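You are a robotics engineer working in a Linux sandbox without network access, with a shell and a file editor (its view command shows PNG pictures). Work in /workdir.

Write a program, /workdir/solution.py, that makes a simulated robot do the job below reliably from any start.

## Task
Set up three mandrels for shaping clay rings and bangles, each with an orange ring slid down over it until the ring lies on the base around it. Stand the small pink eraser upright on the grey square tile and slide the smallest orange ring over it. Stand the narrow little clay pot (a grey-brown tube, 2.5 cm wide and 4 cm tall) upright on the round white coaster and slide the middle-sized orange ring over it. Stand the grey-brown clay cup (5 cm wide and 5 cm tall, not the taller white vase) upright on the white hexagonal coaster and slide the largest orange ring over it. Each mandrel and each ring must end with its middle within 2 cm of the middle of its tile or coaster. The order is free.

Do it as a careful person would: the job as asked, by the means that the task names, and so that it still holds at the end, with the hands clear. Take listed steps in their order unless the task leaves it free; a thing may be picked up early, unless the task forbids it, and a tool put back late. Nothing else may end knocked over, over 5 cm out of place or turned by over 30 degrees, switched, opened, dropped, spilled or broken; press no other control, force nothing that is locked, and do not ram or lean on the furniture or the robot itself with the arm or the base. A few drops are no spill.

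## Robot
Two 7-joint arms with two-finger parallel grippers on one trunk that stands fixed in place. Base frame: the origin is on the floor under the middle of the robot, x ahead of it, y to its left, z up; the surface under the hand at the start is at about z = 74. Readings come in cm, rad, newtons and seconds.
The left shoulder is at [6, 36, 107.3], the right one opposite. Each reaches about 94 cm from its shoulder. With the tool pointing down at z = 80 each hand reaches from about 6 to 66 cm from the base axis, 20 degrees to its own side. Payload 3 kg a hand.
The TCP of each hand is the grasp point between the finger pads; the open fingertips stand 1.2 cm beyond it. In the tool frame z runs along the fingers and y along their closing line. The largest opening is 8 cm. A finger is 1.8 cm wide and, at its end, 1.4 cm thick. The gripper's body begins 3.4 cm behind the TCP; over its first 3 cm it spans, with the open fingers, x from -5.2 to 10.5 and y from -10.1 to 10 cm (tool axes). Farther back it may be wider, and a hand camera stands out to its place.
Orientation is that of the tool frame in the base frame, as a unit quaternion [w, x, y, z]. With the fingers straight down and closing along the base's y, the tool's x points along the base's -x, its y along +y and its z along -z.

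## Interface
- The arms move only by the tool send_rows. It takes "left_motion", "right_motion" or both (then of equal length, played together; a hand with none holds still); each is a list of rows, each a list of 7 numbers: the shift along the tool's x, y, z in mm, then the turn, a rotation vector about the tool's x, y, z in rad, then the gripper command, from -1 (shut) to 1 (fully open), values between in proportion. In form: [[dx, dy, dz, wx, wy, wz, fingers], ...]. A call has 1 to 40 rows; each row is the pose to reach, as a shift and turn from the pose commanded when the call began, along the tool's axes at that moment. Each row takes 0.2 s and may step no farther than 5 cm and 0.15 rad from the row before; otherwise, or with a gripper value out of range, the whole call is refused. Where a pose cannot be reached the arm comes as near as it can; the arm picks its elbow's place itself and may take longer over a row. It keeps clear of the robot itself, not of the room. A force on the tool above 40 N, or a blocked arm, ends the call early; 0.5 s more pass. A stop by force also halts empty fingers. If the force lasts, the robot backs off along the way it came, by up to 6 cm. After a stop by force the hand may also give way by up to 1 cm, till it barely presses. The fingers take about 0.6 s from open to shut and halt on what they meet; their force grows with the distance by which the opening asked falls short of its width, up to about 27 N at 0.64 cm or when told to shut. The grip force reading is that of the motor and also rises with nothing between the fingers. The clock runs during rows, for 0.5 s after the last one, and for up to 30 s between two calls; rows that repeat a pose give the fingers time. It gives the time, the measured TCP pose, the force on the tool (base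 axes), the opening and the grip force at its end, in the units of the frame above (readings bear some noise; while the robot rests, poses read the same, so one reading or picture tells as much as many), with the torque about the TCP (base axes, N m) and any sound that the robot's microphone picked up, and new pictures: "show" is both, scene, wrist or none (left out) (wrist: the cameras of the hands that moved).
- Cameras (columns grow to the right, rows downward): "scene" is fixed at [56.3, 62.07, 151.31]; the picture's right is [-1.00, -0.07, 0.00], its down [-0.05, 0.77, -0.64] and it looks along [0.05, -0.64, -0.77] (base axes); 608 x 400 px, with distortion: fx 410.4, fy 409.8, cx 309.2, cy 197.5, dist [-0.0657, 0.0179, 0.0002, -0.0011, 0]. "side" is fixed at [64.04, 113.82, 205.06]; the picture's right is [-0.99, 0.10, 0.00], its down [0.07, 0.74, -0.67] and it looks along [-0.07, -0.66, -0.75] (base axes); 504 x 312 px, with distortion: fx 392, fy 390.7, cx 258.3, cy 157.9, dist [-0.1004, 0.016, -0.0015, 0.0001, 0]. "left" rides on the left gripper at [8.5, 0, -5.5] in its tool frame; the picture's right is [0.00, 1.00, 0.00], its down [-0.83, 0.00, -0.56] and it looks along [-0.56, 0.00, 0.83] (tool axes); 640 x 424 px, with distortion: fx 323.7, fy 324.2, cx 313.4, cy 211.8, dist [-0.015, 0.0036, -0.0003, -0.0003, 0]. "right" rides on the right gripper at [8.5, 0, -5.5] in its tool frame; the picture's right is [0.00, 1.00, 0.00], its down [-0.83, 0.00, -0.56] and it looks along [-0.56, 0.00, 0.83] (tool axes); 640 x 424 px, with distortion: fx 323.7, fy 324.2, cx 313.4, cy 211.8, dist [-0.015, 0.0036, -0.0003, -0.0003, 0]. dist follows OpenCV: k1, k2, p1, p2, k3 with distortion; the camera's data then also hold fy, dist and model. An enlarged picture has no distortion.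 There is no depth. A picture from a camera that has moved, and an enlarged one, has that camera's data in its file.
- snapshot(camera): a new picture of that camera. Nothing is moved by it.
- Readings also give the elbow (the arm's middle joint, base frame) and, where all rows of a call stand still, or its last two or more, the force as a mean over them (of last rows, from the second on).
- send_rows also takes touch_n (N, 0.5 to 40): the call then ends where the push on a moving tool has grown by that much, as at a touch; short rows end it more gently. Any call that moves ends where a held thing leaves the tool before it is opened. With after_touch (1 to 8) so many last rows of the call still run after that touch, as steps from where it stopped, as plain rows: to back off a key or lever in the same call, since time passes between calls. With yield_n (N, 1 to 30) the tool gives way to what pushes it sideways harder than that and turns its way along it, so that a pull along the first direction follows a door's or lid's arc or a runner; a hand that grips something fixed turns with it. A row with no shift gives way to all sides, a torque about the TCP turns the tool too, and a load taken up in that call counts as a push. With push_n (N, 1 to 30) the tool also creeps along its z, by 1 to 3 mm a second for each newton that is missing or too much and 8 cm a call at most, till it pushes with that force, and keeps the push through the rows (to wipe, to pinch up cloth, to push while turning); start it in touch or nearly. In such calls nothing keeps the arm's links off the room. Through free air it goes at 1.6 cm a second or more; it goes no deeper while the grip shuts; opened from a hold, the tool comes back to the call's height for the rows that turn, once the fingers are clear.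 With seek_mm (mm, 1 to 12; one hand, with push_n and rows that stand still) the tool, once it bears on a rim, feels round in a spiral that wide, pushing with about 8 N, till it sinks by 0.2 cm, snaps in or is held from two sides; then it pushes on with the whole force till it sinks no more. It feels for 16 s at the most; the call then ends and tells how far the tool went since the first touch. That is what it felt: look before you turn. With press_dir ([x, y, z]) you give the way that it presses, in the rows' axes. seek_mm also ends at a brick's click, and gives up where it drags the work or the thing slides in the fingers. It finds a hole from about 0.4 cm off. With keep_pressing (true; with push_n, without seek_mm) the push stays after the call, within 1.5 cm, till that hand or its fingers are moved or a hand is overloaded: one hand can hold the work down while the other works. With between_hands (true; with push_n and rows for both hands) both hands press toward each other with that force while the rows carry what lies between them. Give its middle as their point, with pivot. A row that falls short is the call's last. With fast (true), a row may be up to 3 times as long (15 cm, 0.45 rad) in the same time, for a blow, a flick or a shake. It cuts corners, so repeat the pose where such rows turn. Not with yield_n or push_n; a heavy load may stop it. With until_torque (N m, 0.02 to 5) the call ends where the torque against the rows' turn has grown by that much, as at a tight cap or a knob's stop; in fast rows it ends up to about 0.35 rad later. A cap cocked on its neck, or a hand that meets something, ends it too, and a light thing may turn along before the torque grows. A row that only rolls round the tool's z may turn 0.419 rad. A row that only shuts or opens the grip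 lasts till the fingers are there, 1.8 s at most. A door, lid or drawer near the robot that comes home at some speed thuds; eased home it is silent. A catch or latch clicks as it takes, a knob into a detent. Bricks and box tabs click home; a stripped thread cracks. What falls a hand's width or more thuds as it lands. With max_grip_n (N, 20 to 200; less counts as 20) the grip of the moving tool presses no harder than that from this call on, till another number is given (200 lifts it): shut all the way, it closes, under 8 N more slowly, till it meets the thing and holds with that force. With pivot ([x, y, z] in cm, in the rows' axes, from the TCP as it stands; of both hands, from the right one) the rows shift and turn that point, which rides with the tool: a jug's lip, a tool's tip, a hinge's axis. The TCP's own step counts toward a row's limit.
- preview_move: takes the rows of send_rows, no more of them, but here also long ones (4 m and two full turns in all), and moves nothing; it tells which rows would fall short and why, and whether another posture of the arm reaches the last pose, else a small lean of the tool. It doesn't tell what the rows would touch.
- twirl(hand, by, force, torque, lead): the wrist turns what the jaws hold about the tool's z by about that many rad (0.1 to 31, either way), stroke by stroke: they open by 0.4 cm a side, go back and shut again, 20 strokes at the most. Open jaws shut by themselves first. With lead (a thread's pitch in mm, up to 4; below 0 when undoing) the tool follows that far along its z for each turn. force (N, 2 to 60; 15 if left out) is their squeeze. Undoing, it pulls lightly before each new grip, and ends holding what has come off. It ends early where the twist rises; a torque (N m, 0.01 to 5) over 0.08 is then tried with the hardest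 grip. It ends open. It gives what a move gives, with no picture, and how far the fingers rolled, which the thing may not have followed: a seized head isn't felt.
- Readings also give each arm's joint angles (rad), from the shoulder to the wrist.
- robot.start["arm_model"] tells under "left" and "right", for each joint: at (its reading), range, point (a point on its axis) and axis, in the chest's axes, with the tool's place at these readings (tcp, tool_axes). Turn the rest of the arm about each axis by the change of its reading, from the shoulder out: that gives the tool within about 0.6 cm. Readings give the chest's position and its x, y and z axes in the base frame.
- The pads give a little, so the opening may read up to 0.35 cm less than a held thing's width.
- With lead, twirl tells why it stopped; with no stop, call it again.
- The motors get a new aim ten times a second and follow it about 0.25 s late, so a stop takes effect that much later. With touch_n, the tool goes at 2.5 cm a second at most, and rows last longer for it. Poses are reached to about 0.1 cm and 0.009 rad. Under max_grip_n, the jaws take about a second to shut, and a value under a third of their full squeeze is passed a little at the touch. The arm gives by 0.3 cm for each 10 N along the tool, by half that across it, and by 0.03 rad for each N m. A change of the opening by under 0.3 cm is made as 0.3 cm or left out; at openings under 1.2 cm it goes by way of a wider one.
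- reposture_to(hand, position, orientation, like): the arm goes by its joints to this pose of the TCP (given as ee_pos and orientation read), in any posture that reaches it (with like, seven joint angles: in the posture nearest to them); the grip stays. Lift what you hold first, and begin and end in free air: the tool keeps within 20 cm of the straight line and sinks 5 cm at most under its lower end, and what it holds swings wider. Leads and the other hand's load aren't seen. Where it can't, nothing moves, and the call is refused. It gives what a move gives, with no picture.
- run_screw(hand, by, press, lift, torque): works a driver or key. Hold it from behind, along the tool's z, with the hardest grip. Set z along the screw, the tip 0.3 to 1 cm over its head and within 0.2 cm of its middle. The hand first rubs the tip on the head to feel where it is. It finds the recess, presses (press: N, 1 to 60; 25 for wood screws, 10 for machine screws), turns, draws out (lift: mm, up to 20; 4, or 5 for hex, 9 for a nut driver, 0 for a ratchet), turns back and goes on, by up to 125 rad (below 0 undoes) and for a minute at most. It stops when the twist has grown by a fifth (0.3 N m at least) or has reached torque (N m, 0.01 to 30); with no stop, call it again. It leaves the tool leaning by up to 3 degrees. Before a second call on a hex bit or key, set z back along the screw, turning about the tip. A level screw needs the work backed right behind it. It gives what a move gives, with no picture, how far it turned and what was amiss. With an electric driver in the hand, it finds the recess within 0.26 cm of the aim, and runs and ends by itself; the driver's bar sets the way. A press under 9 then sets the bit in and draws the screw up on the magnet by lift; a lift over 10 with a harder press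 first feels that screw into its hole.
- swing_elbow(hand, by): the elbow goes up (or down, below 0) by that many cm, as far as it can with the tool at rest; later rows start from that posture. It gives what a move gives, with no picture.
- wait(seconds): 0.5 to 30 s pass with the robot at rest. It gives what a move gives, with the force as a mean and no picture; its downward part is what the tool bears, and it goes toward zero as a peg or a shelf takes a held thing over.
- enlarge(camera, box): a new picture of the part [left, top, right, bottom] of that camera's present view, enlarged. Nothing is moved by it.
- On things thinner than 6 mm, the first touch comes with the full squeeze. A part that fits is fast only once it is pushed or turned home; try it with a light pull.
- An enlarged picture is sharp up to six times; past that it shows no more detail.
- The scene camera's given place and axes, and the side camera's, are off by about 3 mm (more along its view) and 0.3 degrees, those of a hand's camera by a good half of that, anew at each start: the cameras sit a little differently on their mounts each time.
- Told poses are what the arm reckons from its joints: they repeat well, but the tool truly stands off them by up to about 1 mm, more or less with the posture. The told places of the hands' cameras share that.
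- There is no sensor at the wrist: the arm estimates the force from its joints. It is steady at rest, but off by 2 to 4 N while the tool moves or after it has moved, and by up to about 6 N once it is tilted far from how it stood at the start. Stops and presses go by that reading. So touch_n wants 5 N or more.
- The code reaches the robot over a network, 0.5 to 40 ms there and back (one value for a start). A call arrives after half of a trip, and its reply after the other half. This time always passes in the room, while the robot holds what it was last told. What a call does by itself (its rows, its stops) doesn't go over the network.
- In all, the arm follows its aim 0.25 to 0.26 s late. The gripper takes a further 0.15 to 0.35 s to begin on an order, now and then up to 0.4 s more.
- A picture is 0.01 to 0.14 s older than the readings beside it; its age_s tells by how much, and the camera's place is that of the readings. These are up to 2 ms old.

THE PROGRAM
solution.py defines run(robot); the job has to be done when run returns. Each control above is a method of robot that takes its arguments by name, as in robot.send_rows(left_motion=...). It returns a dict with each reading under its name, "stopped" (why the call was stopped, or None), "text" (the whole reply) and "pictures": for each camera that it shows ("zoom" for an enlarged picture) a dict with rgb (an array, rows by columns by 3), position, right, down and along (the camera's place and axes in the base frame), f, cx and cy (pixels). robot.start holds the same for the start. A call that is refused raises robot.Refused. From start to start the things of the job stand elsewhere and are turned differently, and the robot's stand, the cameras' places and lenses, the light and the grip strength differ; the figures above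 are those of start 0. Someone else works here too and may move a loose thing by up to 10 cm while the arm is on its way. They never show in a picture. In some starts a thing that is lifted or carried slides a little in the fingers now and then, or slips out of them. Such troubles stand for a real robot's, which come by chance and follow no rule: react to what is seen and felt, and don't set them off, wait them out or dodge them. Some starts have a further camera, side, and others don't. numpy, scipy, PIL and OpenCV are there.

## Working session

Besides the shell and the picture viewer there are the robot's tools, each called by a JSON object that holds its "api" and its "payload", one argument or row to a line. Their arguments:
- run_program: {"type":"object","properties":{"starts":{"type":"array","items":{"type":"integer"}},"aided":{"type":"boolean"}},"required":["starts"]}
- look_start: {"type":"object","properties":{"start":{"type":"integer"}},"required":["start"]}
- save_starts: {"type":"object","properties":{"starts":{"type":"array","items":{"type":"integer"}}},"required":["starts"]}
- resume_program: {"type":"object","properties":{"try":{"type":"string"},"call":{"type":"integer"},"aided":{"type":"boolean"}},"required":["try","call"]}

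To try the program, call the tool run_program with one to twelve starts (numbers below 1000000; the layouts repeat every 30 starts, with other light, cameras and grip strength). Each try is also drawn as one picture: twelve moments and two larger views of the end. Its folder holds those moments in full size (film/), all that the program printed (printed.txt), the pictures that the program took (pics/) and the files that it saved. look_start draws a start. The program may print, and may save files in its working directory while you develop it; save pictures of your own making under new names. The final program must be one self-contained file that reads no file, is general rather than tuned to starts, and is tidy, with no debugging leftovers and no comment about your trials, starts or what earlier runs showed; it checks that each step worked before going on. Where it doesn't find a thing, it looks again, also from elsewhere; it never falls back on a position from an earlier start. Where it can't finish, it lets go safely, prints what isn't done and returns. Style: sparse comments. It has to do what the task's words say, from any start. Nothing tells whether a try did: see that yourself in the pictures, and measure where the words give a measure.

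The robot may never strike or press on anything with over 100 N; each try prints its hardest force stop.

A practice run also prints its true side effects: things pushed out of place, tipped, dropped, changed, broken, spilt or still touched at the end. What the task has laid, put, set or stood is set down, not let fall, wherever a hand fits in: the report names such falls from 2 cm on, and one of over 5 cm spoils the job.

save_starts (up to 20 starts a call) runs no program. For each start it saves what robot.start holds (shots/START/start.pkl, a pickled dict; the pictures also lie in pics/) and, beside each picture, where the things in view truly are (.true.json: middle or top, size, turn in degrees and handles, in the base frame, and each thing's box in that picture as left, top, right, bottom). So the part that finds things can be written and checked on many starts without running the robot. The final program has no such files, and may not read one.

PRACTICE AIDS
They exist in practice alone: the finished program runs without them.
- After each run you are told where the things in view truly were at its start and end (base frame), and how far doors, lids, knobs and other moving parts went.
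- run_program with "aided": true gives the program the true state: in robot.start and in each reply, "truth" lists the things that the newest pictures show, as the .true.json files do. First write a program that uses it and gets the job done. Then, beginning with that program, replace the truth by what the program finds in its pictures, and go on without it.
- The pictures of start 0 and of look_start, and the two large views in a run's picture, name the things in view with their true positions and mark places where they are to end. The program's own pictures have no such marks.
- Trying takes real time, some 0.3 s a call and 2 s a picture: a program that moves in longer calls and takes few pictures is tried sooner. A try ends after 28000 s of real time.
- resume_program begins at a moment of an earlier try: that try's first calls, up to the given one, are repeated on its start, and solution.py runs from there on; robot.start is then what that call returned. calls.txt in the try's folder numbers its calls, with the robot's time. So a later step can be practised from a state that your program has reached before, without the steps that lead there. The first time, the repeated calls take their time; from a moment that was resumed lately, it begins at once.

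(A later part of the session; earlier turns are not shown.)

```bash
cd /workdir && ls dev dev/src && wc -l dev/src/*.py && cat dev/src/a_head.py dev/src/b_view.py
```

```text
dev:
D0.pkl
D12.pkl
D13.pkl
D16.pkl
D25.pkl
D26.pkl
D29.pkl
D4.pkl
D5.pkl
D7.pkl
D8.pkl
D9.pkl
__pycache__
base.py
build.py
cache
core.py
edge.py
harness.py
ik_test.py
lg.py
m1.png
m2.png
m3.png
ml.py
mont.py
off.py
probe_flap.py
probe_grip.py
probe_hand.py
probe_survey.py
src
st1.py
st2.py
summ.py
summ.txt
summ2.py
t2.py
t3.py
t_base.py
t_base2.py
t_cal.py
t_cal2.py
t_cand.py
t_cand2.py
t_cart.py
t_ch.py
t_ch2.py
t_ch3.py
t_depth.py
t_find.py
t_find2.py
t_fing.py
t_fit.py
t_hand.py
t_j.py
t_loc.py
t_loc2.py
t_loc3.py
t_plan.py
t_prof.py
t_prof2.py
t_room.py
t_tile.py
t_true.py
t_v.py
truth.py
vis.py
wrapper.py

dev/src:
a_head.py
b_view.py
bb_find.py
c_room.py
d_arm.py
e_plan.py
f_job.py
  169 dev/src/a_head.py
  154 dev/src/b_view.py
  202 dev/src/bb_find.py
  117 dev/src/c_room.py
  158 dev/src/d_arm.py
  213 dev/src/e_plan.py
  301 dev/src/f_job.py
 1314 total
"""Stand three mandrels on their bases and slide an orange ring down over each.

Lengths are in cm. A pose is [x, y, z, yaw, tilt] in the base frame, angles in degrees: the jaws
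close along a level line, and a positive tilt raises the side that carries the hand camera.
"""
import itertools
from dataclasses import dataclass, field, replace

import cv2
import numpy as np
from scipy import ndimage, optimize
from scipy.spatial.transform import Rotation

TABLE = 74.0
BENCH_DEPTH = 44.0
WALL_GAP = 5.0
UP = np.array([0.0, 0.0, 1.0])
PAD = np.array([0.0, 0.0, 0.35])
TINT = np.array([[1, 0, 0], [-1, -1, 0.15], [0, 1, 0]])
HANDS = ('left', 'right')
SIDE = {'left': 1, 'right': -1}


@dataclass(frozen=True)
class Kind:
    """Profile: (radius, level) up the outside. Tint: redness, blueness and lightness, less the bench's."""
    label: str
    profile: tuple
    tint: tuple
    contrast: float
    bore: float = 0.0
    grip_depth: float = 0.0
    corners: int = 0

    @property
    def radius(self):
        return max(self.profile)[0]

    @property
    def height(self):
        return self.profile[-1][1]


PINK, ORANGE, CLAY = (0.28, -0.06, -0.01), (0.31, -0.22, -0.03), (0, 0.025, -0.05)
GREY, WHITE = (-0.01, 0.02, 0), (-0.08, 0.12, 0.05)
KINDS = {
    'large': Kind('largest ring', ((3.08, 0), (3.24, 1.8), (3.24, 2)), ORANGE, 0.68, 2.96, 0.25),
    'middle': Kind('middle-sized ring', ((2.3, 0), (2.43, 1.8), (2.43, 2)), ORANGE, 0.68, 2.18, 0.5),
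    'small': Kind('smallest ring', ((1.57, 0), (1.72, 1.8), (1.72, 2)), ORANGE, 0.68, 1.47, 0.5),
    'cup': Kind('clay cup', ((2.2, 0), (2.42, 4.8), (2.3, 5.0)), CLAY, 0.55, 1.9, 1.3),
    'pot': Kind('clay pot', ((1.11, 0), (1.18, 0.2), (1.2, 3.8), (1.05, 3.95)), CLAY, 0.62, 0.9, 1.1),
    'eraser': Kind('pink eraser', ((0.8, 0), (0.86, 0.6), (0.86, 1.6), (0.65, 2.15), (0.33, 2.4)), PINK, 0.62, 0, 0.85),
    'hex': Kind('hexagonal coaster', ((3.65, 0), (3.8, 0.56), (3.67, 0.7)), WHITE, 0.66, corners=6),
    'round': Kind('round coaster', ((3.52, 0), (3.8, 0.58), (3.7, 0.7)), WHITE, 0.66),
    'tile': Kind('square tile', ((4.45, 0), (4.75, 0.45), (4.62, 0.7)), GREY, 0.47, corners=4),
}
SETS = (('tile', 'eraser', 'small'), ('round', 'pot', 'middle'), ('hex', 'cup', 'large'))
BASES, MANDRELS, RINGS = zip(*SETS)


class Trouble(Exception):
    """A step went wrong in a way that planning again may mend, after a look round the spot if one is given."""

    def __init__(self, what, spot=None):
        super().__init__(what)
        self.spot = spot


@dataclass(eq=False)
class Thing:
    name: str
    centre: np.ndarray
    axes: np.ndarray = field(default_factory=lambda: np.eye(3))

    @property
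    def axis(self):
        return self.axes[:, 2]

    @property
    def kind(self):
        return KINDS[self.name]

    @property
    def upright(self):
        return self.axis[2] > 0.97

    @property
    def rise(self):
        """Height of the middle over the lowest point."""
        steep = min(abs(self.axis[2]), 1.0)
        return steep * self.kind.height / 2 + np.sqrt(1 - steep ** 2) * self.kind.radius

    @property
    def top(self):
        return self.centre[2] + self.rise

    @property
    def foot(self):
        return self.centre[2] - self.rise

    def apart(self, other):
        return np.linalg.norm(self.centre[:2] - other.centre[:2])

    def distance(self, points):
        local = (points - self.centre) @ self.axes
        across, over = np.hypot(local[..., 0], local[..., 1]), abs(local[..., 2]) - self.kind.height / 2
        out = across - self.kind.radius
        if self.name in RINGS:
            out = np.maximum(out, self.kind.bore - across)
        return np.hypot(np.maximum(out, 0), np.maximum(over, 0)) + np.minimum(np.maximum(out, over), 0)

    def circle(self, radius, level, count=32):
        """The corners of a loop round the axis, at a level over the foot."""
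        angle = np.linspace(0, 2 * np.pi, self.kind.corners or count, endpoint=False)
        local = np.column_stack([radius * np.cos(angle), radius * np.sin(angle), 0 * angle + level - self.kind.height / 2])
        return self.centre + local @ self.axes.T

    def carried(self, origin, axes):
        return Thing(self.name, origin + axes @ self.centre, axes @ self.axes)

    def relative(self, origin, axes):
        return Thing(self.name, (self.centre - origin) @ axes, axes.T @ self.axes)


def turning(vector):
    return Rotation.from_rotvec(vector).as_matrix()


def standing(name, spot, floor=TABLE, turn=0.0):
    return Thing(name, np.array([spot[0], spot[1], floor + KINDS[name].height / 2]), turning(turn * UP))


def lying(name, spot, floor=TABLE, turn=0.0):
    return Thing(name, np.array([spot[0], spot[1], floor + KINDS[name].radius]), turning(turn * UP) @ turning([0, np.pi / 2, 0]))


def unit(vector):
    return vector / (np.linalg.norm(vector, axis=-1, keepdims=True) + 1e-9)


def camera_side(yaw):
    yaw = np.radians(yaw)
    return np.stack([-np.cos(yaw), -np.sin(yaw), np.zeros_like(yaw)], -1)


def tool_axes(poses):
    side, tilt = camera_side(poses[..., 3]), np.radians(poses[..., 4:])
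    x, z = side * np.cos(tilt) + UP * np.sin(tilt), side * np.sin(tilt) - UP * np.cos(tilt)
    return np.stack([x, np.cross(z, x), z], -1)


def to_base(poses, points):
    return poses[..., None, :3] + points @ np.swapaxes(tool_axes(poses), -1, -2)


def shifted(poses, shift):
    poses = poses + np.zeros(np.shape(shift)[:-1] + (5,))
    poses[..., :3] += shift
    return poses


def between(first, last, count):
    return np.linspace(*np.broadcast_arrays(first, last), count, axis=-2)


def grid(*axes):
    return np.array(list(itertools.product(*axes)), float)


def edge_cues(log, free, sigma):
    """Three complex maps: the doubled angle of any edge, and the ways in which redness and brightness grow."""
    log = cv2.GaussianBlur(log, (0, 0), sigma)
    slope = (cv2.Sobel(log, -1, 1, 0) + 1j * cv2.Sobel(log, -1, 0, 1)) * np.float32(np.hypot(sigma, 1) / 8)
    light, red, blue = slope.mean(-1), slope[..., 0] - slope[..., 1], slope[..., 2] - slope[..., 1]
    strength = np.sqrt(abs(light) ** 2 + abs(red) ** 2 + abs(blue) ** 2) + 1e-6
    faint = 0.06 / np.sqrt(sigma, dtype=np.float32)
    cues = [(light ** 2 + red ** 2 + blue ** 2) / (strength * (strength + faint)), red / (abs(red) + 0.04), light / (abs(light) + faint)]
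    return (np.array(cues) * free).astype(np.complex64)[..., None].view(np.float32)


class View:
    """An undistorted picture, its camera, and a mask that leaves out the fingers."""

    def __init__(self, picture, eye, wood):
        self.lens = np.array([[picture['f'], 0, picture['cx']],
                              [0, picture.get('fy', picture['f']), picture['cy']], [0, 0, 1]])
        self.rgb = cv2.undistort(picture['rgb'], self.lens, np.array(picture.get('dist', [0.0] * 5)))
        self.eye, self.wood = eye, wood
        self.matrix = self.lens @ np.array([picture['right'], picture['down'], picture['along']])
        self.free = np.pad(np.ones(np.subtract(self.rgb.shape[:2], 6), np.uint8), 3)
        self.log = np.log(self.rgb.astype(np.float32) + 10)
        self.cue_maps, self.screens = {}, []

    def project(self, points):
        image = (points - self.eye) @ self.matrix.T
        return image[..., :2] / np.maximum(image[..., 2:], 1e-3)

    def sample(self, image, points):
        return cv2.remap(image, self.project(points).astype(np.float32), None, cv2.INTER_LINEAR)

    def cues(self, point, blur):
        """Edge cues at a scale of about so many cm at this point."""
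        pixels = blur * self.lens[0, 0] / ((point - self.eye) @ self.matrix[2])
        sigma = 2 ** np.clip(np.rint(np.log2(pixels)), 0, 3)
        if sigma not in self.cue_maps:
            self.cue_maps[sigma] = edge_cues(self.log, self.free, sigma)
        return self.cue_maps[sigma]

    def plane(self, z):
        """Homography from (x, y) at this height to the picture."""
        return np.column_stack([self.matrix[:, :2], self.matrix @ (z * UP - self.eye)])

    def hide(self, points):
        cv2.fillConvexPoly(self.free, cv2.convexHull(self.project(points).astype(np.int32)), 0)

    def hide_fingers(self, origin, axes, width):
        sections = ((1.4, -0.15, 1.6), (-0.7, -0.15, 1.7), (-2.3, 0.7, 2.9), (-3.6, 0.7, 2.9))
        for side, pair in itertools.product((-1, 1), zip(sections, sections[1:])):
            corners = [[x, side * (width / 2 + y), z] for z, *span in pair for y in span for x in (-1.15, 1.15)]
            self.hide(origin + np.array(corners) @ axes.T)
        return self

    def from_above(self, image, z, corner, shape, cell):
        """An image of this view laid out on a level plane, rows along x and columns along y."""
        cells = np.array([[0, cell, corner[0]], [cell, 0, corner[1]], [0, 0, 1]])
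        return cv2.warpPerspective(image, self.plane(z) @ cells, (int(shape[1]), int(shape[0])),
                                   flags=cv2.INTER_LINEAR | cv2.WARP_INVERSE_MAP)


def far_edge(views):
    """The x where the warm wood of the bench gives way to the grey wall."""
    corner, shape, cell = (45.0, -40.0), (325, 450), 0.2
    steps, seen = 0.0, 75.0
    for view in views:
        warmth = view.from_above(view.log[..., 0] - view.log[..., 2], TABLE, corner, shape, cell)
        warmth = ndimage.gaussian_filter(warmth, (0.8, 7))
        free = ndimage.binary_erosion(view.from_above(view.free, TABLE, corner, shape, cell), iterations=5)[2:-2]
        steps = steps + (np.clip(warmth[:-4] - warmth[4:], -0.06, 0.06) * free).sum(1)
        seen = seen + free.sum(1)
    return corner[0] + (np.argmax(steps / seen) + 3.5) * cell


class Stereo:
    """Heights of the surfaces in overlapping views, by a sweep of level planes at half size."""
    HALF = np.array([[0.5, 0, -0.25], [0, 0.5, -0.25], [0, 0, 1]])

    def __init__(self, views):
        self.views = views
        self.textures = [self.texture(view) for view in views]
        self.heights = [self.sweep(index) for index in range(len(views))]

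    @staticmethod
    def texture(view):
        image = cv2.GaussianBlur(cv2.resize(view.log, None, fx=0.5, fy=0.5, interpolation=cv2.INTER_AREA), (0, 0), 0.6)
        free = cv2.erode(view.free, np.ones((3, 3)))[::2, ::2].astype(np.float32)

        def around(values):
            return cv2.GaussianBlur(values * free, (0, 0), 2.5) / (cv2.GaussianBlur(free, (0, 0), 2.5) + 1e-3)

        detail = image.mean(-1) - around(image.mean(-1))
        warmth = image[..., 0] - image[..., 2]
        return np.dstack([detail * free / np.sqrt(around(detail ** 2) + 0.012 ** 2), warmth - np.median(warmth), free])

    def sweep(self, index):
        view, own = self.views[index], self.textures[index]
        over = view.eye[2] - TABLE
        levels = view.eye[2] - 1 / np.linspace(1 / (over + 1), 1 / (over - 20), 90)
        near = np.argsort([np.linalg.norm(other.eye - view.eye) for other in self.views])[1:6]
        costs = []
        for z in levels:
            back = np.linalg.inv(self.HALF @ view.plane(z))
            best = second = np.full(own.shape[:2], 0.75, np.float32)
            for other in near:
                warped = cv2.warpPerspective(self.textures[other], self.HALF @ self.views[other].plane(z) @ back,
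                                             own.shape[1::-1], flags=cv2.INTER_LINEAR | cv2.WARP_INVERSE_MAP)
                error = cv2.absdiff(warped, own)
                cost = np.minimum(error[..., 0], 1.5) * 0.8 + np.minimum(error[..., 1] * 1.5, 0.4)
                cost = cv2.blur(np.where(warped[..., 2] * own[..., 2] > 0.99, cost, np.float32(0.75)), (5, 5))
                best, second = np.minimum(best, cost), np.minimum(second, np.maximum(best, cost))
            costs.append((best + second) / 2)
        costs = np.stack(costs, -1)
        choice = self.smoothed(costs).argmin(-1)
        matched = (np.take_along_axis(costs, choice[..., None], -1)[..., 0] < 0.62) & (own[..., 2] > 0)
        heights = levels[choice]
        bias = np.median(heights[matched & (abs(heights - TABLE) < 0.95)]) - TABLE
        return np.where(matched, heights - bias * ((view.eye[2] - heights) / over) ** 2, np.nan)

    @staticmethod
    def smoothed(costs, step=0.08, jump=1.2):
        """Semi-global matching along the four picture directions."""
        total = np.zeros_like(costs)
        for axis, way in itertools.product((0, 1), (1, -1)):
            run = np.zeros_like(np.moveaxis(costs, axis, 0)[0])
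            for line, sums in zip(np.moveaxis(costs, axis, 0)[::way], np.moveaxis(total, axis, 0)[::way]):
                run -= run.min(-1, keepdims=True)
                best = np.minimum(run, jump)
                best[:, 1:] = np.minimum(best[:, 1:], run[:, :-1] + step)
                best[:, :-1] = np.minimum(best[:, :-1], run[:, 1:] + step)
                run = line + best
                sums += run
        return total

    def votes(self, points):
        """How many views see a surface at each point, and how many see through it."""
        agree = through = 0
        for view, heights in zip(self.views, self.heights):
            column, row = np.clip(np.rint(view.project(points) / 2 - 0.25), 0, np.subtract(heights.shape[::-1], 1)).astype(int).T
            above = points[:, 2] - heights[row, column]
            agree, through = agree + (abs(above) < 0.7), through + (above > 1.5)
        return agree, through

    def points(self, front):
        found = []
        for view, heights in zip(self.views, self.heights):
            row, column = np.nonzero(np.isfinite(heights))
            rays = np.column_stack([column * 2 + 0.5, row * 2 + 0.5, np.ones(len(row))]) @ np.linalg.inv(view.matrix).T
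            points = view.eye + rays * ((heights[row, column] - view.eye[2]) / rays[:, 2])[:, None]
            points = points[view.eye[0] + rays[:, 0] * (TABLE - view.eye[2]) / rays[:, 2] > front]
            agree, through = self.votes(points)
            found.append(points[(agree > 2) & (through < 0.7 * agree) | (agree == 2) & (through == 0) & (points[:, 2] > TABLE + 10)])
        return np.vstack(found)
```

```bash
cd /workdir && cat dev/src/bb_find.py
```

```text
ANY, RED, LIGHT = range(3)
BLURS = (0.16, 0.08, 0.04)


def climb(worth, start, cover, floor):
    """The cross-entropy method: moves a cloud of trials uphill, and keeps it at least so wide."""
    random = np.random.default_rng(0)
    for _ in range(3):
        trials = random.multivariate_normal(start, cover, 300)
        best = trials[np.argsort(worth(trials))[-20:]]
        start, cover = best.mean(0), 2 * np.cov(best.T)
    return start, cover + np.diag(np.square(floor))


def edge_points(corners, project, cue, count, sign=1):
    """Evenly spread points on the outline of some corners, with the weights for a cue that grows or falls inward."""
    hull = cv2.convexHull(project(corners).astype(np.float32), returnPoints=False)[:, 0]
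    loop = corners[np.append(hull, hull[0])]
    steps = np.diff(project(loop) @ [1, 1j])
    along = np.append(0, abs(steps).cumsum())
    marks = (np.arange(count) + 0.5) * along[-1] / count
    outward = -1j * np.exp(1j * np.angle(steps[np.searchsorted(along, marks) - 1]))
    weights = outward ** 2 if cue == ANY else -sign * outward
    points = np.column_stack([np.interp(marks, along, values) for values in loop.T])
    return points, np.column_stack([weights.real, weights.imag]), cue


def edges(thing, eye, project, cue):
    """The outline of a thing, and its mouth or its bright rim."""
    kind = thing.kind
    yield edge_points(np.vstack([thing.circle(*step) for step in kind.profile]), project, cue, 48)
    if thing.name in BASES:
        yield edge_points(thing.circle(kind.radius + 0.04, 0.52), project, LIGHT, 48)
    elif kind.bore and unit(eye - thing.centre - thing.axis * kind.height / 2) @ thing.axis > 0.15:
        yield edge_points(thing.circle(kind.bore, kind.height), project, ANY if thing.name in RINGS else LIGHT, 32, -1)


class Outline:
    """The edges that a thing should show in a view, less what is out of the picture or hidden."""

    def __init__(self, thing, view, others):
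        self.thing, self.view = thing, view
        self.screens = [other for other in others + view.screens
                        if other.name not in (thing.name, *BASES) and other.distance(thing.centre) < 16]
        self.edges = list(edges(thing, view.eye, view.project, RED if thing.name in RINGS else ANY))
        self.parts, self.count = [], 0
        for points, weights, cue in self.edges:
            shown = self.shown(points)
            if shown.any():
                self.parts.append((points[shown] - thing.centre, weights[shown], cue))
                self.count += shown.sum()

    def shown(self, points):
        shown = self.view.sample(self.view.free, points[None])[0] > 0
        rays = points[:, None] + unit(self.view.eye - points)[:, None] * np.geomspace(0.3, 16, 70)[:, None]
        for screen in self.screens:
            shown &= screen.distance(rays).min(1) > 0.1
        return shown

    def match(self, centres, turns, blur):
        """Summed edge evidence for the thing moved to each centre and turned by each matrix."""
        cues = self.view.cues(self.thing.centre, blur)
        return sum((self.view.sample(cues[cue], centres[:, None] + points @ np.swapaxes(turns, 1, 2)) * weights).sum((1, 2))
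                   for points, weights, cue in self.parts)

    def tints(self):
        inward = 0.7 if self.thing.name in MANDRELS else 1 - 0.2 / self.thing.kind.radius
        points = self.thing.centre + inward * (self.edges[0][0] - self.thing.centre)
        return self.view.sample(self.view.log, points[None])[0][self.shown(points)] @ TINT - self.view.wood


def outlines(thing, views, others):
    ahead = [view for view in views if unit(thing.centre - view.eye) @ view.matrix[2] > 0.6]
    return [outline for outline in (Outline(thing, view, others) for view in ahead) if outline.count >= 10]


def fit(guess, views, others, spread, hinge, stiffness):
    """Moves and turns a thing to where its outlines match best, from a coarse scale to a fine one."""
    thing, move, cover = guess, np.zeros(4), np.diag(np.square(spread))

    def worth(trials):
        centres, turns = guess.centre + trials[:, :3], turning((trials[:, 3:] - move[3]) * hinge)
        match = sum(outline.match(centres, turns, blur) for outline in seen)
        return match / sum(outline.count for outline in seen) - trials ** 2 @ stiffness

    for blur in BLURS:
        seen = outlines(thing, views, others)
        if seen:
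            move, cover = climb(worth, move, cover, np.minimum(spread, [blur / 2] * 3 + [blur / 4]))
            thing = Thing(guess.name, guess.centre + move[:3], turning(move[3] * hinge) @ guess.axes)
    return thing


def likeness(thing, views, others):
    """How well edges and colour match in the views that show most of it; about 1 where the thing truly is."""
    seen = outlines(thing, views, others)
    if not seen:
        return 0.0
    counts = np.array([outline.count for outline in seen])
    matches = np.array([outline.match(thing.centre[None], np.eye(3)[None], BLURS[-1])[0] for outline in seen])
    better = np.nonzero(matches >= np.median(matches))[0]
    tints = np.vstack([seen[index].tints() for index in better])
    miss = np.linalg.norm(np.median(tints, 0) - thing.kind.tint) if len(tints) else 0.2
    return matches[better].sum() / (counts[better].sum() + 3) / thing.kind.contrast - 3 * max(miss - 0.07, 0)


class Chart:
    """Edge cues of several views laid over each other on level planes, to propose where things are."""
    CELL = 0.15

    def __init__(self, views, middle, reach):
        self.views, self.corner, self.shape = views, np.subtract(middle[:2], reach), np.full(2, 2) * reach // self.CELL
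        self.planes = {}

    def plane(self, z):
        if z not in self.planes:
            cues, seen = 0.0, np.float32(0.5)
            for view in self.views:
                log, free = (view.from_above(image, z, self.corner, self.shape, self.CELL) for image in (view.log, view.free))
                free = cv2.erode(free, np.ones((5, 5)))
                cues, seen = cues + edge_cues(log, free, 1.0), seen + free
            self.planes[z] = cues / (np.linalg.norm(cues, axis=-1) + 0.1 * seen)[..., None]
        return self.planes[z]

    def match(self, thing):
        cues = self.plane(round(thing.centre[2] + thing.upright * (thing.kind.height / 2 - 0.2 * (not thing.kind.bore) * thing.kind.height), 1))
        total, count = 0.0, 0
        for points, weights, cue in edges(thing, 300 * UP, lambda points: points[:, 1::-1], RED if thing.kind.tint[0] > 0.15 else ANY):
            kernels = np.zeros((2, 71, 71), np.float32)
            np.add.at(kernels, (slice(None), *np.rint(points[:, :2].T / self.CELL + 35).astype(int)), weights.T)
            for part, kernel in enumerate(kernels):
                total = total + cv2.filter2D(cues[cue][..., part], -1, kernel, borderType=cv2.BORDER_CONSTANT)
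            count += len(points)
        return total / count

    def proposals(self, shapes):
        """The likeliest places for any of these things, which are given at the origin."""
        matches = np.array([self.match(thing) for thing in shapes])
        best = matches.max(0)
        peaks = np.argwhere((best == ndimage.maximum_filter(best, 11)) & (best > 0.3))
        for x, y in sorted(peaks, key=lambda peak: -best[tuple(peak)])[:8]:
            thing = shapes[matches[:, x, y].argmax()]
            yield replace(thing, centre=thing.centre + np.append(self.corner + self.CELL * np.array([x, y]), 0))


def floor_at(spot, others):
    tops = [base.top for base in others if base.name in BASES and np.linalg.norm(base.centre[:2] - spot[:2]) < 3.3]
    return max(tops, default=TABLE)


def rested(thing, others):
    floor = TABLE if thing.name in BASES else floor_at(thing.centre, others)
    return replace(thing, centre=thing.centre + (floor - thing.foot) * UP)


def guesses(name, chart, others):
    """A few places where a thing may stand, and a few where it may lie either way round."""
    corners = KINDS[name].corners
    groups = [[standing(name, (0, 0), TABLE, turn) for turn in (np.arange(0, 2 * np.pi / corners, 0.13) if corners else [0])]]
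    if name not in BASES:
        groups += [[standing(name, (0, 0), TABLE + KINDS['tile'].height)],
                   [lying(name, (0, 0), TABLE, turn) for turn in np.radians(range(0, 180, 12))]]
    for shapes in groups:
        found = [rested(thing, others) for thing in chart.proposals(shapes)]
        for thing in sorted(found, key=lambda thing: -likeness(thing, chart.views, others))[:2]:
            yield thing
            if not thing.upright:
                yield replace(thing, axes=turning(np.pi * UP) @ thing.axes)


def find(name, chart, others, known=None):
    """The best match for a thing if it is good enough. Less is asked at the place where it is known to be."""
    rivals = [other for other in others if other.name in (BASES if name in BASES else RINGS if name in RINGS else RINGS + MANDRELS)]
    found = []
    for guess in [known] * bool(known) + list(guesses(name, chart, others)):
        hold, bar, start = (0.35, 0.33, 0.15) if guess is known else (0.03, 0.75, -0.1 * (not guess.upright))
        turn = 0.06 * (guess.kind.corners > 0 or not guess.upright)
        thing = fit(rested(guess, others), chart.views, others, [0.3, 0.3, 0.1, turn], UP, (hold, hold, 1, 3 * hold))
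        worth = likeness(thing, chart.views, others)
        if worth > bar and all(other.distance(thing.centre) > thing.kind.radius / 2 for other in rivals):
            found.append((worth + start, rested(thing, others)))
    return max(found, key=lambda pair: pair[0])[1] if found else None


def measure_load(load, view, others, origin, axes):
    """The load in the tool frame, which may have slid down or turned in the fingers."""
    guess = load.carried(origin, axes)
    thing = fit(guess, [view], others, [0.25, 0.25, 0.4, 0.08], axes[:, 1], (0.7, 0.7, 0.1, 1.5))
    better = likeness(thing, [view], others) > likeness(guess, [view], others) + (0.03 if load.name in RINGS else 0.2)
    return thing.relative(origin, axes) if better else load


def pad_shift(view, origin, axes, width):
    """How far a hand camera sits from its told place, by the dark finger pads in its view."""
    pads = [origin + grid((-0.95, 0.82), side * (width / 2 + np.array([0, 0.92])), (-0.42, 1.08)) @ axes.T for side in (-1, 1)]
    parts = [edge_points(corners, view.project, LIGHT, 60, -1) for corners in pads]
    shift, cover = np.zeros(3), 0.04 * np.eye(3)
    for blur in BLURS:
        cue = view.cues(origin, blur)[LIGHT]
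        shift, cover = climb(lambda trials: sum((view.sample(cue, points - trials[:, None]) * weights).sum((1, 2))
                                                for points, weights, _ in parts), shift, cover, [blur / 2] * 3)
    return shift
```

```bash
cd /workdir && cat dev/src/c_room.py dev/src/d_arm.py
```

```text
class Carton:
    """The open cardboard box. Its flaps overhang the bench, and are given a wide berth on their outer sides."""
    name = 'carton'
    SIZE = np.array([12.1, 6.8, 12.4])
    FLAP = 6.75
    FLAPS = (((0, 1, 0), 78), ((0, -1, 0), 26), ((-1, 0, 0), 22), ((1, 0, 0), 48))

    def __init__(self, x, y, turn):
        origin, turned = np.array([x, y, TABLE]), turning(turn * UP)
        self.slabs, self.points = [(origin + self.SIZE * UP / 2, turned, self.SIZE * [1, 1, 0.5])], []
        for out, angle in self.FLAPS:
            out, across, angle = np.array(out), np.cross(out, UP), np.radians(angle)
            along = out * np.sin(angle) + UP * np.cos(angle)
            middle = origin + turned @ (out * (self.SIZE - 0.15) + UP * (self.SIZE[2] - 0.3 * abs(out[0])) + along * self.FLAP / 2)
            axes = turned @ np.column_stack([along, across, np.cross(along, across)])
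            half = np.array([self.FLAP / 2, abs(across) @ self.SIZE - 0.15, 1.1])
            self.slabs.append((middle + 0.7 * axes[:, 2], axes, half))
            self.points.extend(middle + grid(np.linspace(-0.9, 0.9, 4), np.linspace(-0.95, 0.95, 8), [0]) * half @ axes.T)

    def distance(self, points):
        return np.min([np.linalg.norm(np.maximum(abs((points - middle) @ axes) - half, 0), axis=-1)
                       for middle, axes, half in self.slabs], 0)

    def hide_in(self, view):
        for middle, axes, half in self.slabs:
            view.hide(middle + grid(*[(-1, 1)] * 3) * half @ axes.T)


def find_carton(points):
    """Matches the flaps to the high stereo points."""
    corner, cell, shape = np.array([20, -70, TABLE + 8]), 0.5, (160, 280, 28)
    cells = np.rint((points - corner) / cell).astype(int)
    solid = np.zeros(shape, bool)
    solid[tuple(cells[((cells >= 0) & (cells < shape)).all(1)].T)] = True
    near = np.exp(-(ndimage.distance_transform_edt(~solid) * cell / 0.8) ** 2).astype(np.float32)
    model, best, place = np.array(Carton(0, 0, 0).points), 0.0, None
    for turn in np.radians(range(0, 360, 4)):
        offsets = np.rint((model @ turning(-turn * UP) - corner * UP) / cell).astype(int)
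        match = sum(np.roll(near[..., z], (-x, -y), (0, 1)) for x, y, z in offsets) / len(offsets)
        if match.max() > best:
            best, place = match.max(), np.append(corner[:2] + cell * np.argwhere(match == match.max())[0], turn)

    def worth(trials):
        flaps = model @ turning(-trials[:, 2:] * UP) + (trials * [1, 1, 0])[:, None]
        return ndimage.map_coordinates(near, ((flaps - corner) / cell).T, order=1).sum(0)

    return Carton(*climb(worth, place, np.diag([0.1, 0.1, 0.001]), [0] * 3)[0]) if best > 0.4 else None


class Room:
    """Distance fields to the clutter, the wall and the things of the job."""
    CELL = 0.5
    SHAPE = (128, 256, 60)

    def __init__(self, edge, stereo, points, carton, things):
        self.edge = edge
        self.corner = np.array([edge - 56, -64, TABLE])
        self.cells = self.corner + self.CELL * np.moveaxis(np.indices(self.SHAPE, np.float32), 0, -1)
        x, z = points[:, 0] - edge, points[:, 2] - TABLE
        points = points[(x > -BENCH_DEPTH) & (x < np.where(z > 7, WALL_GAP - 2, -1.5))]
        if carton:
            points = points[carton.distance(points) > np.where(points[:, 2] > TABLE + 7, 3.0, 0.5)]
        count = np.zeros(self.SHAPE, np.float32)
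        np.add.at(count, self.index(points), 1)
        density = ndimage.uniform_filter(count, 3)
        # Low clutter is the median height of a column; tall things may overhang what is seen under them.
        above = ndimage.uniform_filter(count[..., 9::-1].cumsum(-1)[..., ::-1], (3, 3, 1))
        low = (above > 0.5 * above[..., :1]) & (above > 3)
        self.flat = low[..., 0] & ~low[..., 1]
        low[..., :2] = low[..., 2:3]
        tall = (count > 0) & (density > 0.5)
        tall[..., :8] = False
        solid = np.maximum.accumulate(tall[..., ::-1], -1)[..., ::-1]
        hidden = solid & ~tall
        agree, through = stereo.votes(self.cells[hidden])
        solid[hidden] = through < 2 + agree
        solid[..., :4] = solid[..., 4:5]
        solid = ndimage.binary_opening(solid, np.ones((2, 2, 2)))
        solid[..., :10] |= low
        solid |= tall
        for thing in things:
            near = self.around(thing, 14)
            solid[near] &= thing.distance(self.cells[near]) > 1.3
        self.clutter = (ndimage.distance_transform_edt(~solid) * self.CELL).astype(np.float32)
        if carton:
            self.clutter = np.minimum(self.clutter, carton.distance(self.cells), dtype=np.float32)
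        self.field = self.clutter

    def index(self, points):
        cells = np.rint((points - self.corner) / self.CELL).astype(np.int32)
        return tuple(np.clip(cells[..., axis], 0, size - 1) for axis, size in enumerate(self.SHAPE))

    def around(self, thing, cells):
        return tuple(slice(max(middle - cells, 0), middle + cells) for middle in self.index(thing.centre))

    def furnish(self, things):
        self.field = self.clutter.copy()
        for thing in things:
            near = self.around(thing, 26)
            lenience = 0.6 if thing.name in BASES else 0.0
            self.field[near] = np.minimum(self.field[near], thing.distance(self.cells[near]) + lenience)

    def gap(self, points):
        cells = np.moveaxis((points - self.corner) / self.CELL, -1, 0)
        gap = ndimage.map_coordinates(self.field, cells, order=1, mode='nearest')
        return np.minimum(gap, self.to_wall(points))

    def to_wall(self, points):
        return self.edge + WALL_GAP - 0.3 - points[..., 0]

    def floor(self, reach):
        """For each column, the height from which up all is at least this far from anything."""
        blocked = self.field < reach
        top = self.SHAPE[2] - blocked[..., ::-1].argmax(-1)
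        return TABLE + np.maximum(blocked.any(-1) * top * self.CELL, reach)


# The left hand as spheres (x, y, z, radius) in the tool frame; the right one is its mirror image.
LEFT_HAND = np.vstack([
    grid((-1.3, 0, 1.3), np.linspace(-9.6, 9.6, 15), [-3.9], [0.5]),
    grid([0], np.linspace(-7.9, 7.9, 11), (-5.6, -7.3, -8.8), [2.2]),
    grid((-1, 1), (-1, 1), [-9.8], [2.2]),
    grid((-4.7, -3.5), (-1, 1), (-4.8, -6.3, -7.8), [0.5]),
    [(x, y, z, 0.5) for x, z in ((9.5, -5.3), (10.2, -6.5), (9, -7.4), (8.1, -6.1)) for y in (-0.8, 0.8)],
    [(x, 0, z, 0.5) for x, z in ((3.6, -9), (5, -8.3), (6.5, -7.5))],
    [(3.9 * np.cos(angle), 3.9 * np.sin(angle), -11.5, 0.5) for angle in np.radians(range(0, 360, 24))],
    grid((-1.3, 1.3), (4.5, 6.6), [-13], [2.2]),
    [(0, y, z, 0.5) for y, z in ((-5, -11.9), (-6.5, -11.9), (-8, -11.9), (-9.5, -11.1), (-9.7, -9.6))],
    grid([0], [0], (-14, -17, -20, -23, -26), [4.4]),
])
HAND_SHAPE = {hand: LEFT_HAND * [1, side, 1, 1] for hand, side in SIDE.items()}
WRIST_RADIUS = 6.0


def fingers(width, load=None):
    outline = ((0.3, 0.9), (1.1, 0.9), (0.3, 0.2), (1.1, 0.2), (1.3, -0.5), (1.8, -1.3), (2.3, -2.1), (2.3, -3.0))
    points = [[x, side * (width / 2 + y), z] for x in (-0.6, 0.6) for side in (-1, 1) for y, z in outline]
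    if load:
        for level in (0.3, load.kind.height - 0.3):
            points.extend(load.circle(load.kind.radius - 0.3, level, 10))
    return np.column_stack([points, np.full(len(points), 0.3)])


def upright_tilt(axis):
    """The hand's tilt at which an axis given in the tool frame points straight up."""
    return np.degrees(np.arctan2(axis[..., 0], -axis[..., 2]))


class Arm:
    """Predicts the joints along hand paths, by the least joint motion as the controller does."""

    def __init__(self, model, origin, axes):
        self.zero, self.limits = np.array(model['at']), np.array(model['range'])
        self.pivots = origin + np.array(model['point']) @ axes
        self.hinges = unit(np.array(model['axis']) @ axes)
        self.tcp = origin + np.array(model['tcp']) @ axes
        self.tool = (np.array(model['tool_axes']) @ axes).T

    def forward(self, joints):
        turn, shift, pivots, hinges = np.tile(np.eye(3), (len(joints), 1, 1)), 0.0, [], []
        for pivot, hinge, angle in zip(self.pivots, self.hinges, (joints - self.zero).T):
            pivots.append(turn @ pivot + shift)
            hinges.append(turn @ hinge)
            turn = turn @ Rotation.from_rotvec(angle[:, None] * hinge).as_matrix()
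            shift = pivots[-1] - turn @ pivot
        return turn @ self.tcp + shift, turn @ self.tool, np.stack(pivots, 1), np.stack(hinges, 1)

    def follow(self, joints, paths):
        """Strain, and the places of wrist and lower forearm, at each pose of each path."""
        joints = np.tile(joints, (len(paths), 1))
        place, axes, pivots, hinges = self.forward(joints)
        strains, wrists = [], []
        for poses in np.swapaxes(paths, 0, 1):
            twist = np.cross(axes, tool_axes(poses), axis=1).sum(2) / 2
            error = np.hstack([(poses[:, :3] - place) / 30, twist])
            motion = np.concatenate([np.cross(hinges, place[:, None] - pivots) / 30, hinges], 2)
            step = motion @ np.linalg.solve(np.swapaxes(motion, 1, 2) @ motion + 1e-3 * np.eye(6), error[..., None])
            joints = joints + np.clip(step[..., 0], -0.5, 0.5)
            place, axes, pivots, hinges = self.forward(joints)
            slack = np.minimum(joints - self.limits[:, 0], self.limits[:, 1] - joints)
            slack[:, 3] = np.minimum(slack[:, 3] + 0.05, (joints[:, 3] - 0.6) / 1.5)
            miss = np.linalg.norm(place - poses[:, :3], axis=1)
            strains.append(20 * np.exp(np.minimum(-slack / 0.1, 4)).sum(1) + 20 * np.maximum(miss - 2, 0))
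            wrists.append(pivots[:, 4:5] + np.array([[0], [0.25]]) * (pivots[:, 3:4] - pivots[:, 4:5]))
        return np.stack(strains, 1), np.stack(wrists, 1)


@dataclass
class Shot:
    hand: str
    picture: dict
    origin: np.ndarray
    axes: np.ndarray
    width: float


class Body:
    """The robot's arms, grippers and hand cameras."""

    def __init__(self, robot):
        self.robot, self.state = robot, dict(robot.start)
        chest = np.array(self.state['chest position']), np.array(self.state['chest axes'])
        self.arms = {hand: Arm(self.state['arm_model'][hand], *chest) for hand in HANDS}
        self.yaw = dict.fromkeys(HANDS, 0.0)
        self.asked = dict.fromkeys(HANDS, 8.0)
        self.wood = dict.fromkeys(HANDS, np.zeros(3))
        self.mount = {hand: (self.state['pictures'][hand]['position'] - self.tool(hand)[0]) @ self.tool(hand)[1] for hand in HANDS}

    def tool(self, hand):
        turn = Rotation.from_quat(np.roll(self.state[hand + '_orientation'], -1))
        return np.array(self.state[hand + '_ee_pos']), turn.as_matrix()

    def pose(self, hand):
        origin, axes = self.tool(hand)
        yaw = np.degrees(np.arctan2(-axes[0, 1], axes[1, 1]))
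        return np.array([*origin, self.yaw[hand] + (yaw - self.yaw[hand] + 180) % 360 - 180, upright_tilt(axes[2])])

    def joints(self, hand):
        return np.array(self.state[hand + '_joint angles'])

    def width(self, hand):
        return self.state[hand + '_width']

    def rows(self, hand, poses):
        origin, axes = self.tool(hand)
        turns = Rotation.from_matrix(axes.T @ tool_axes(poses)).as_rotvec()
        return np.column_stack([(poses[:, :3] - origin) @ axes * 10, turns, np.full(len(poses), self.asked[hand] / 4 - 1)]).tolist()

    def send(self, paths, **guard):
        try:
            reply = self.robot.send_rows(**{hand + '_motion': self.rows(hand, poses) for hand, poses in paths.items()}, **guard)
        except self.robot.Refused as refusal:
            raise Trouble(f'a move was refused: {refusal}') from refusal
        self.state.update(reply)
        for hand, poses in paths.items():
            self.yaw[hand] = poses[np.linalg.norm(tool_axes(poses) - self.tool(hand)[1], axis=(1, 2)).argmin(), 3]
        return reply['stopped']

    def move(self, paths, speed=3.5, **guard):
        """Follows a list of poses with each hand named, resting at sharp corners. False if it is stopped."""
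        paths = {hand: np.vstack([self.pose(hand), path]) for hand, path in paths.items()}
        steps = np.array([np.diff(path, axis=0) for path in paths.values()])
        lengths = np.linalg.norm(steps[..., :3], axis=-1)
        times = np.maximum(lengths / speed, np.linalg.norm(steps[..., 3:], axis=-1) / 7).max(0) + 1e-3
        bends = (unit(steps[:, 1:, :3]) * unit(steps[:, :-1, :3])).sum(-1)
        rests = np.append(1.5 * ((bends < 0.6) & (lengths[:, :-1] > 0.8)).any(0), 1.0) + 1e-3
        clock = np.append(0, np.column_stack([times, rests]).cumsum())
        ticks = np.linspace(0, clock[-1], int(clock[-1]) + 2)[1:]
        for part in np.array_split(ticks, len(ticks) // 25 + 1):
            rows = {hand: np.column_stack([np.interp(part, clock, np.repeat(values, 2)[1:]) for values in path.T])
                    for hand, path in paths.items()}
            if self.send(rows, **guard):
                return False
            if any(np.linalg.norm(self.pose(hand)[:3] - poses[-1, :3]) > 0.8 for hand, poses in rows.items()):
                raise Trouble('an arm fell short')
        return True

    def grip(self, hand, width):
        self.asked[hand] = width
        self.send({hand: np.tile(self.pose(hand), (3, 1))})

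    def shoot(self, hand, picture=None):
        return Shot(hand, picture or self.robot.snapshot(camera=hand)['pictures'][hand], *self.tool(hand), self.width(hand))

    def view(self, shot):
        view = View(shot.picture, shot.origin + shot.axes @ self.mount[shot.hand], self.wood[shot.hand])
        view.hide_fingers(shot.origin, shot.axes, shot.width)
        return view

    def calibrate(self, shots):
        """Learns a camera's colour cast and true place from pictures of the bench made with open jaws."""
        last, images = shots[-1], np.array([shot.picture['rgb'] for shot in shots])
        self.wood[last.hand] = np.median(np.log(images[:, :300:5, ::5] + 10.0) @ TINT, (0, 1, 2))
        mean = View({**last.picture, 'rgb': images.mean(0).astype(np.uint8)}, last.origin + last.axes @ self.mount[last.hand], 0)
        self.mount[last.hand] += pad_shift(mean, last.origin, last.axes, last.width) @ last.axes
```

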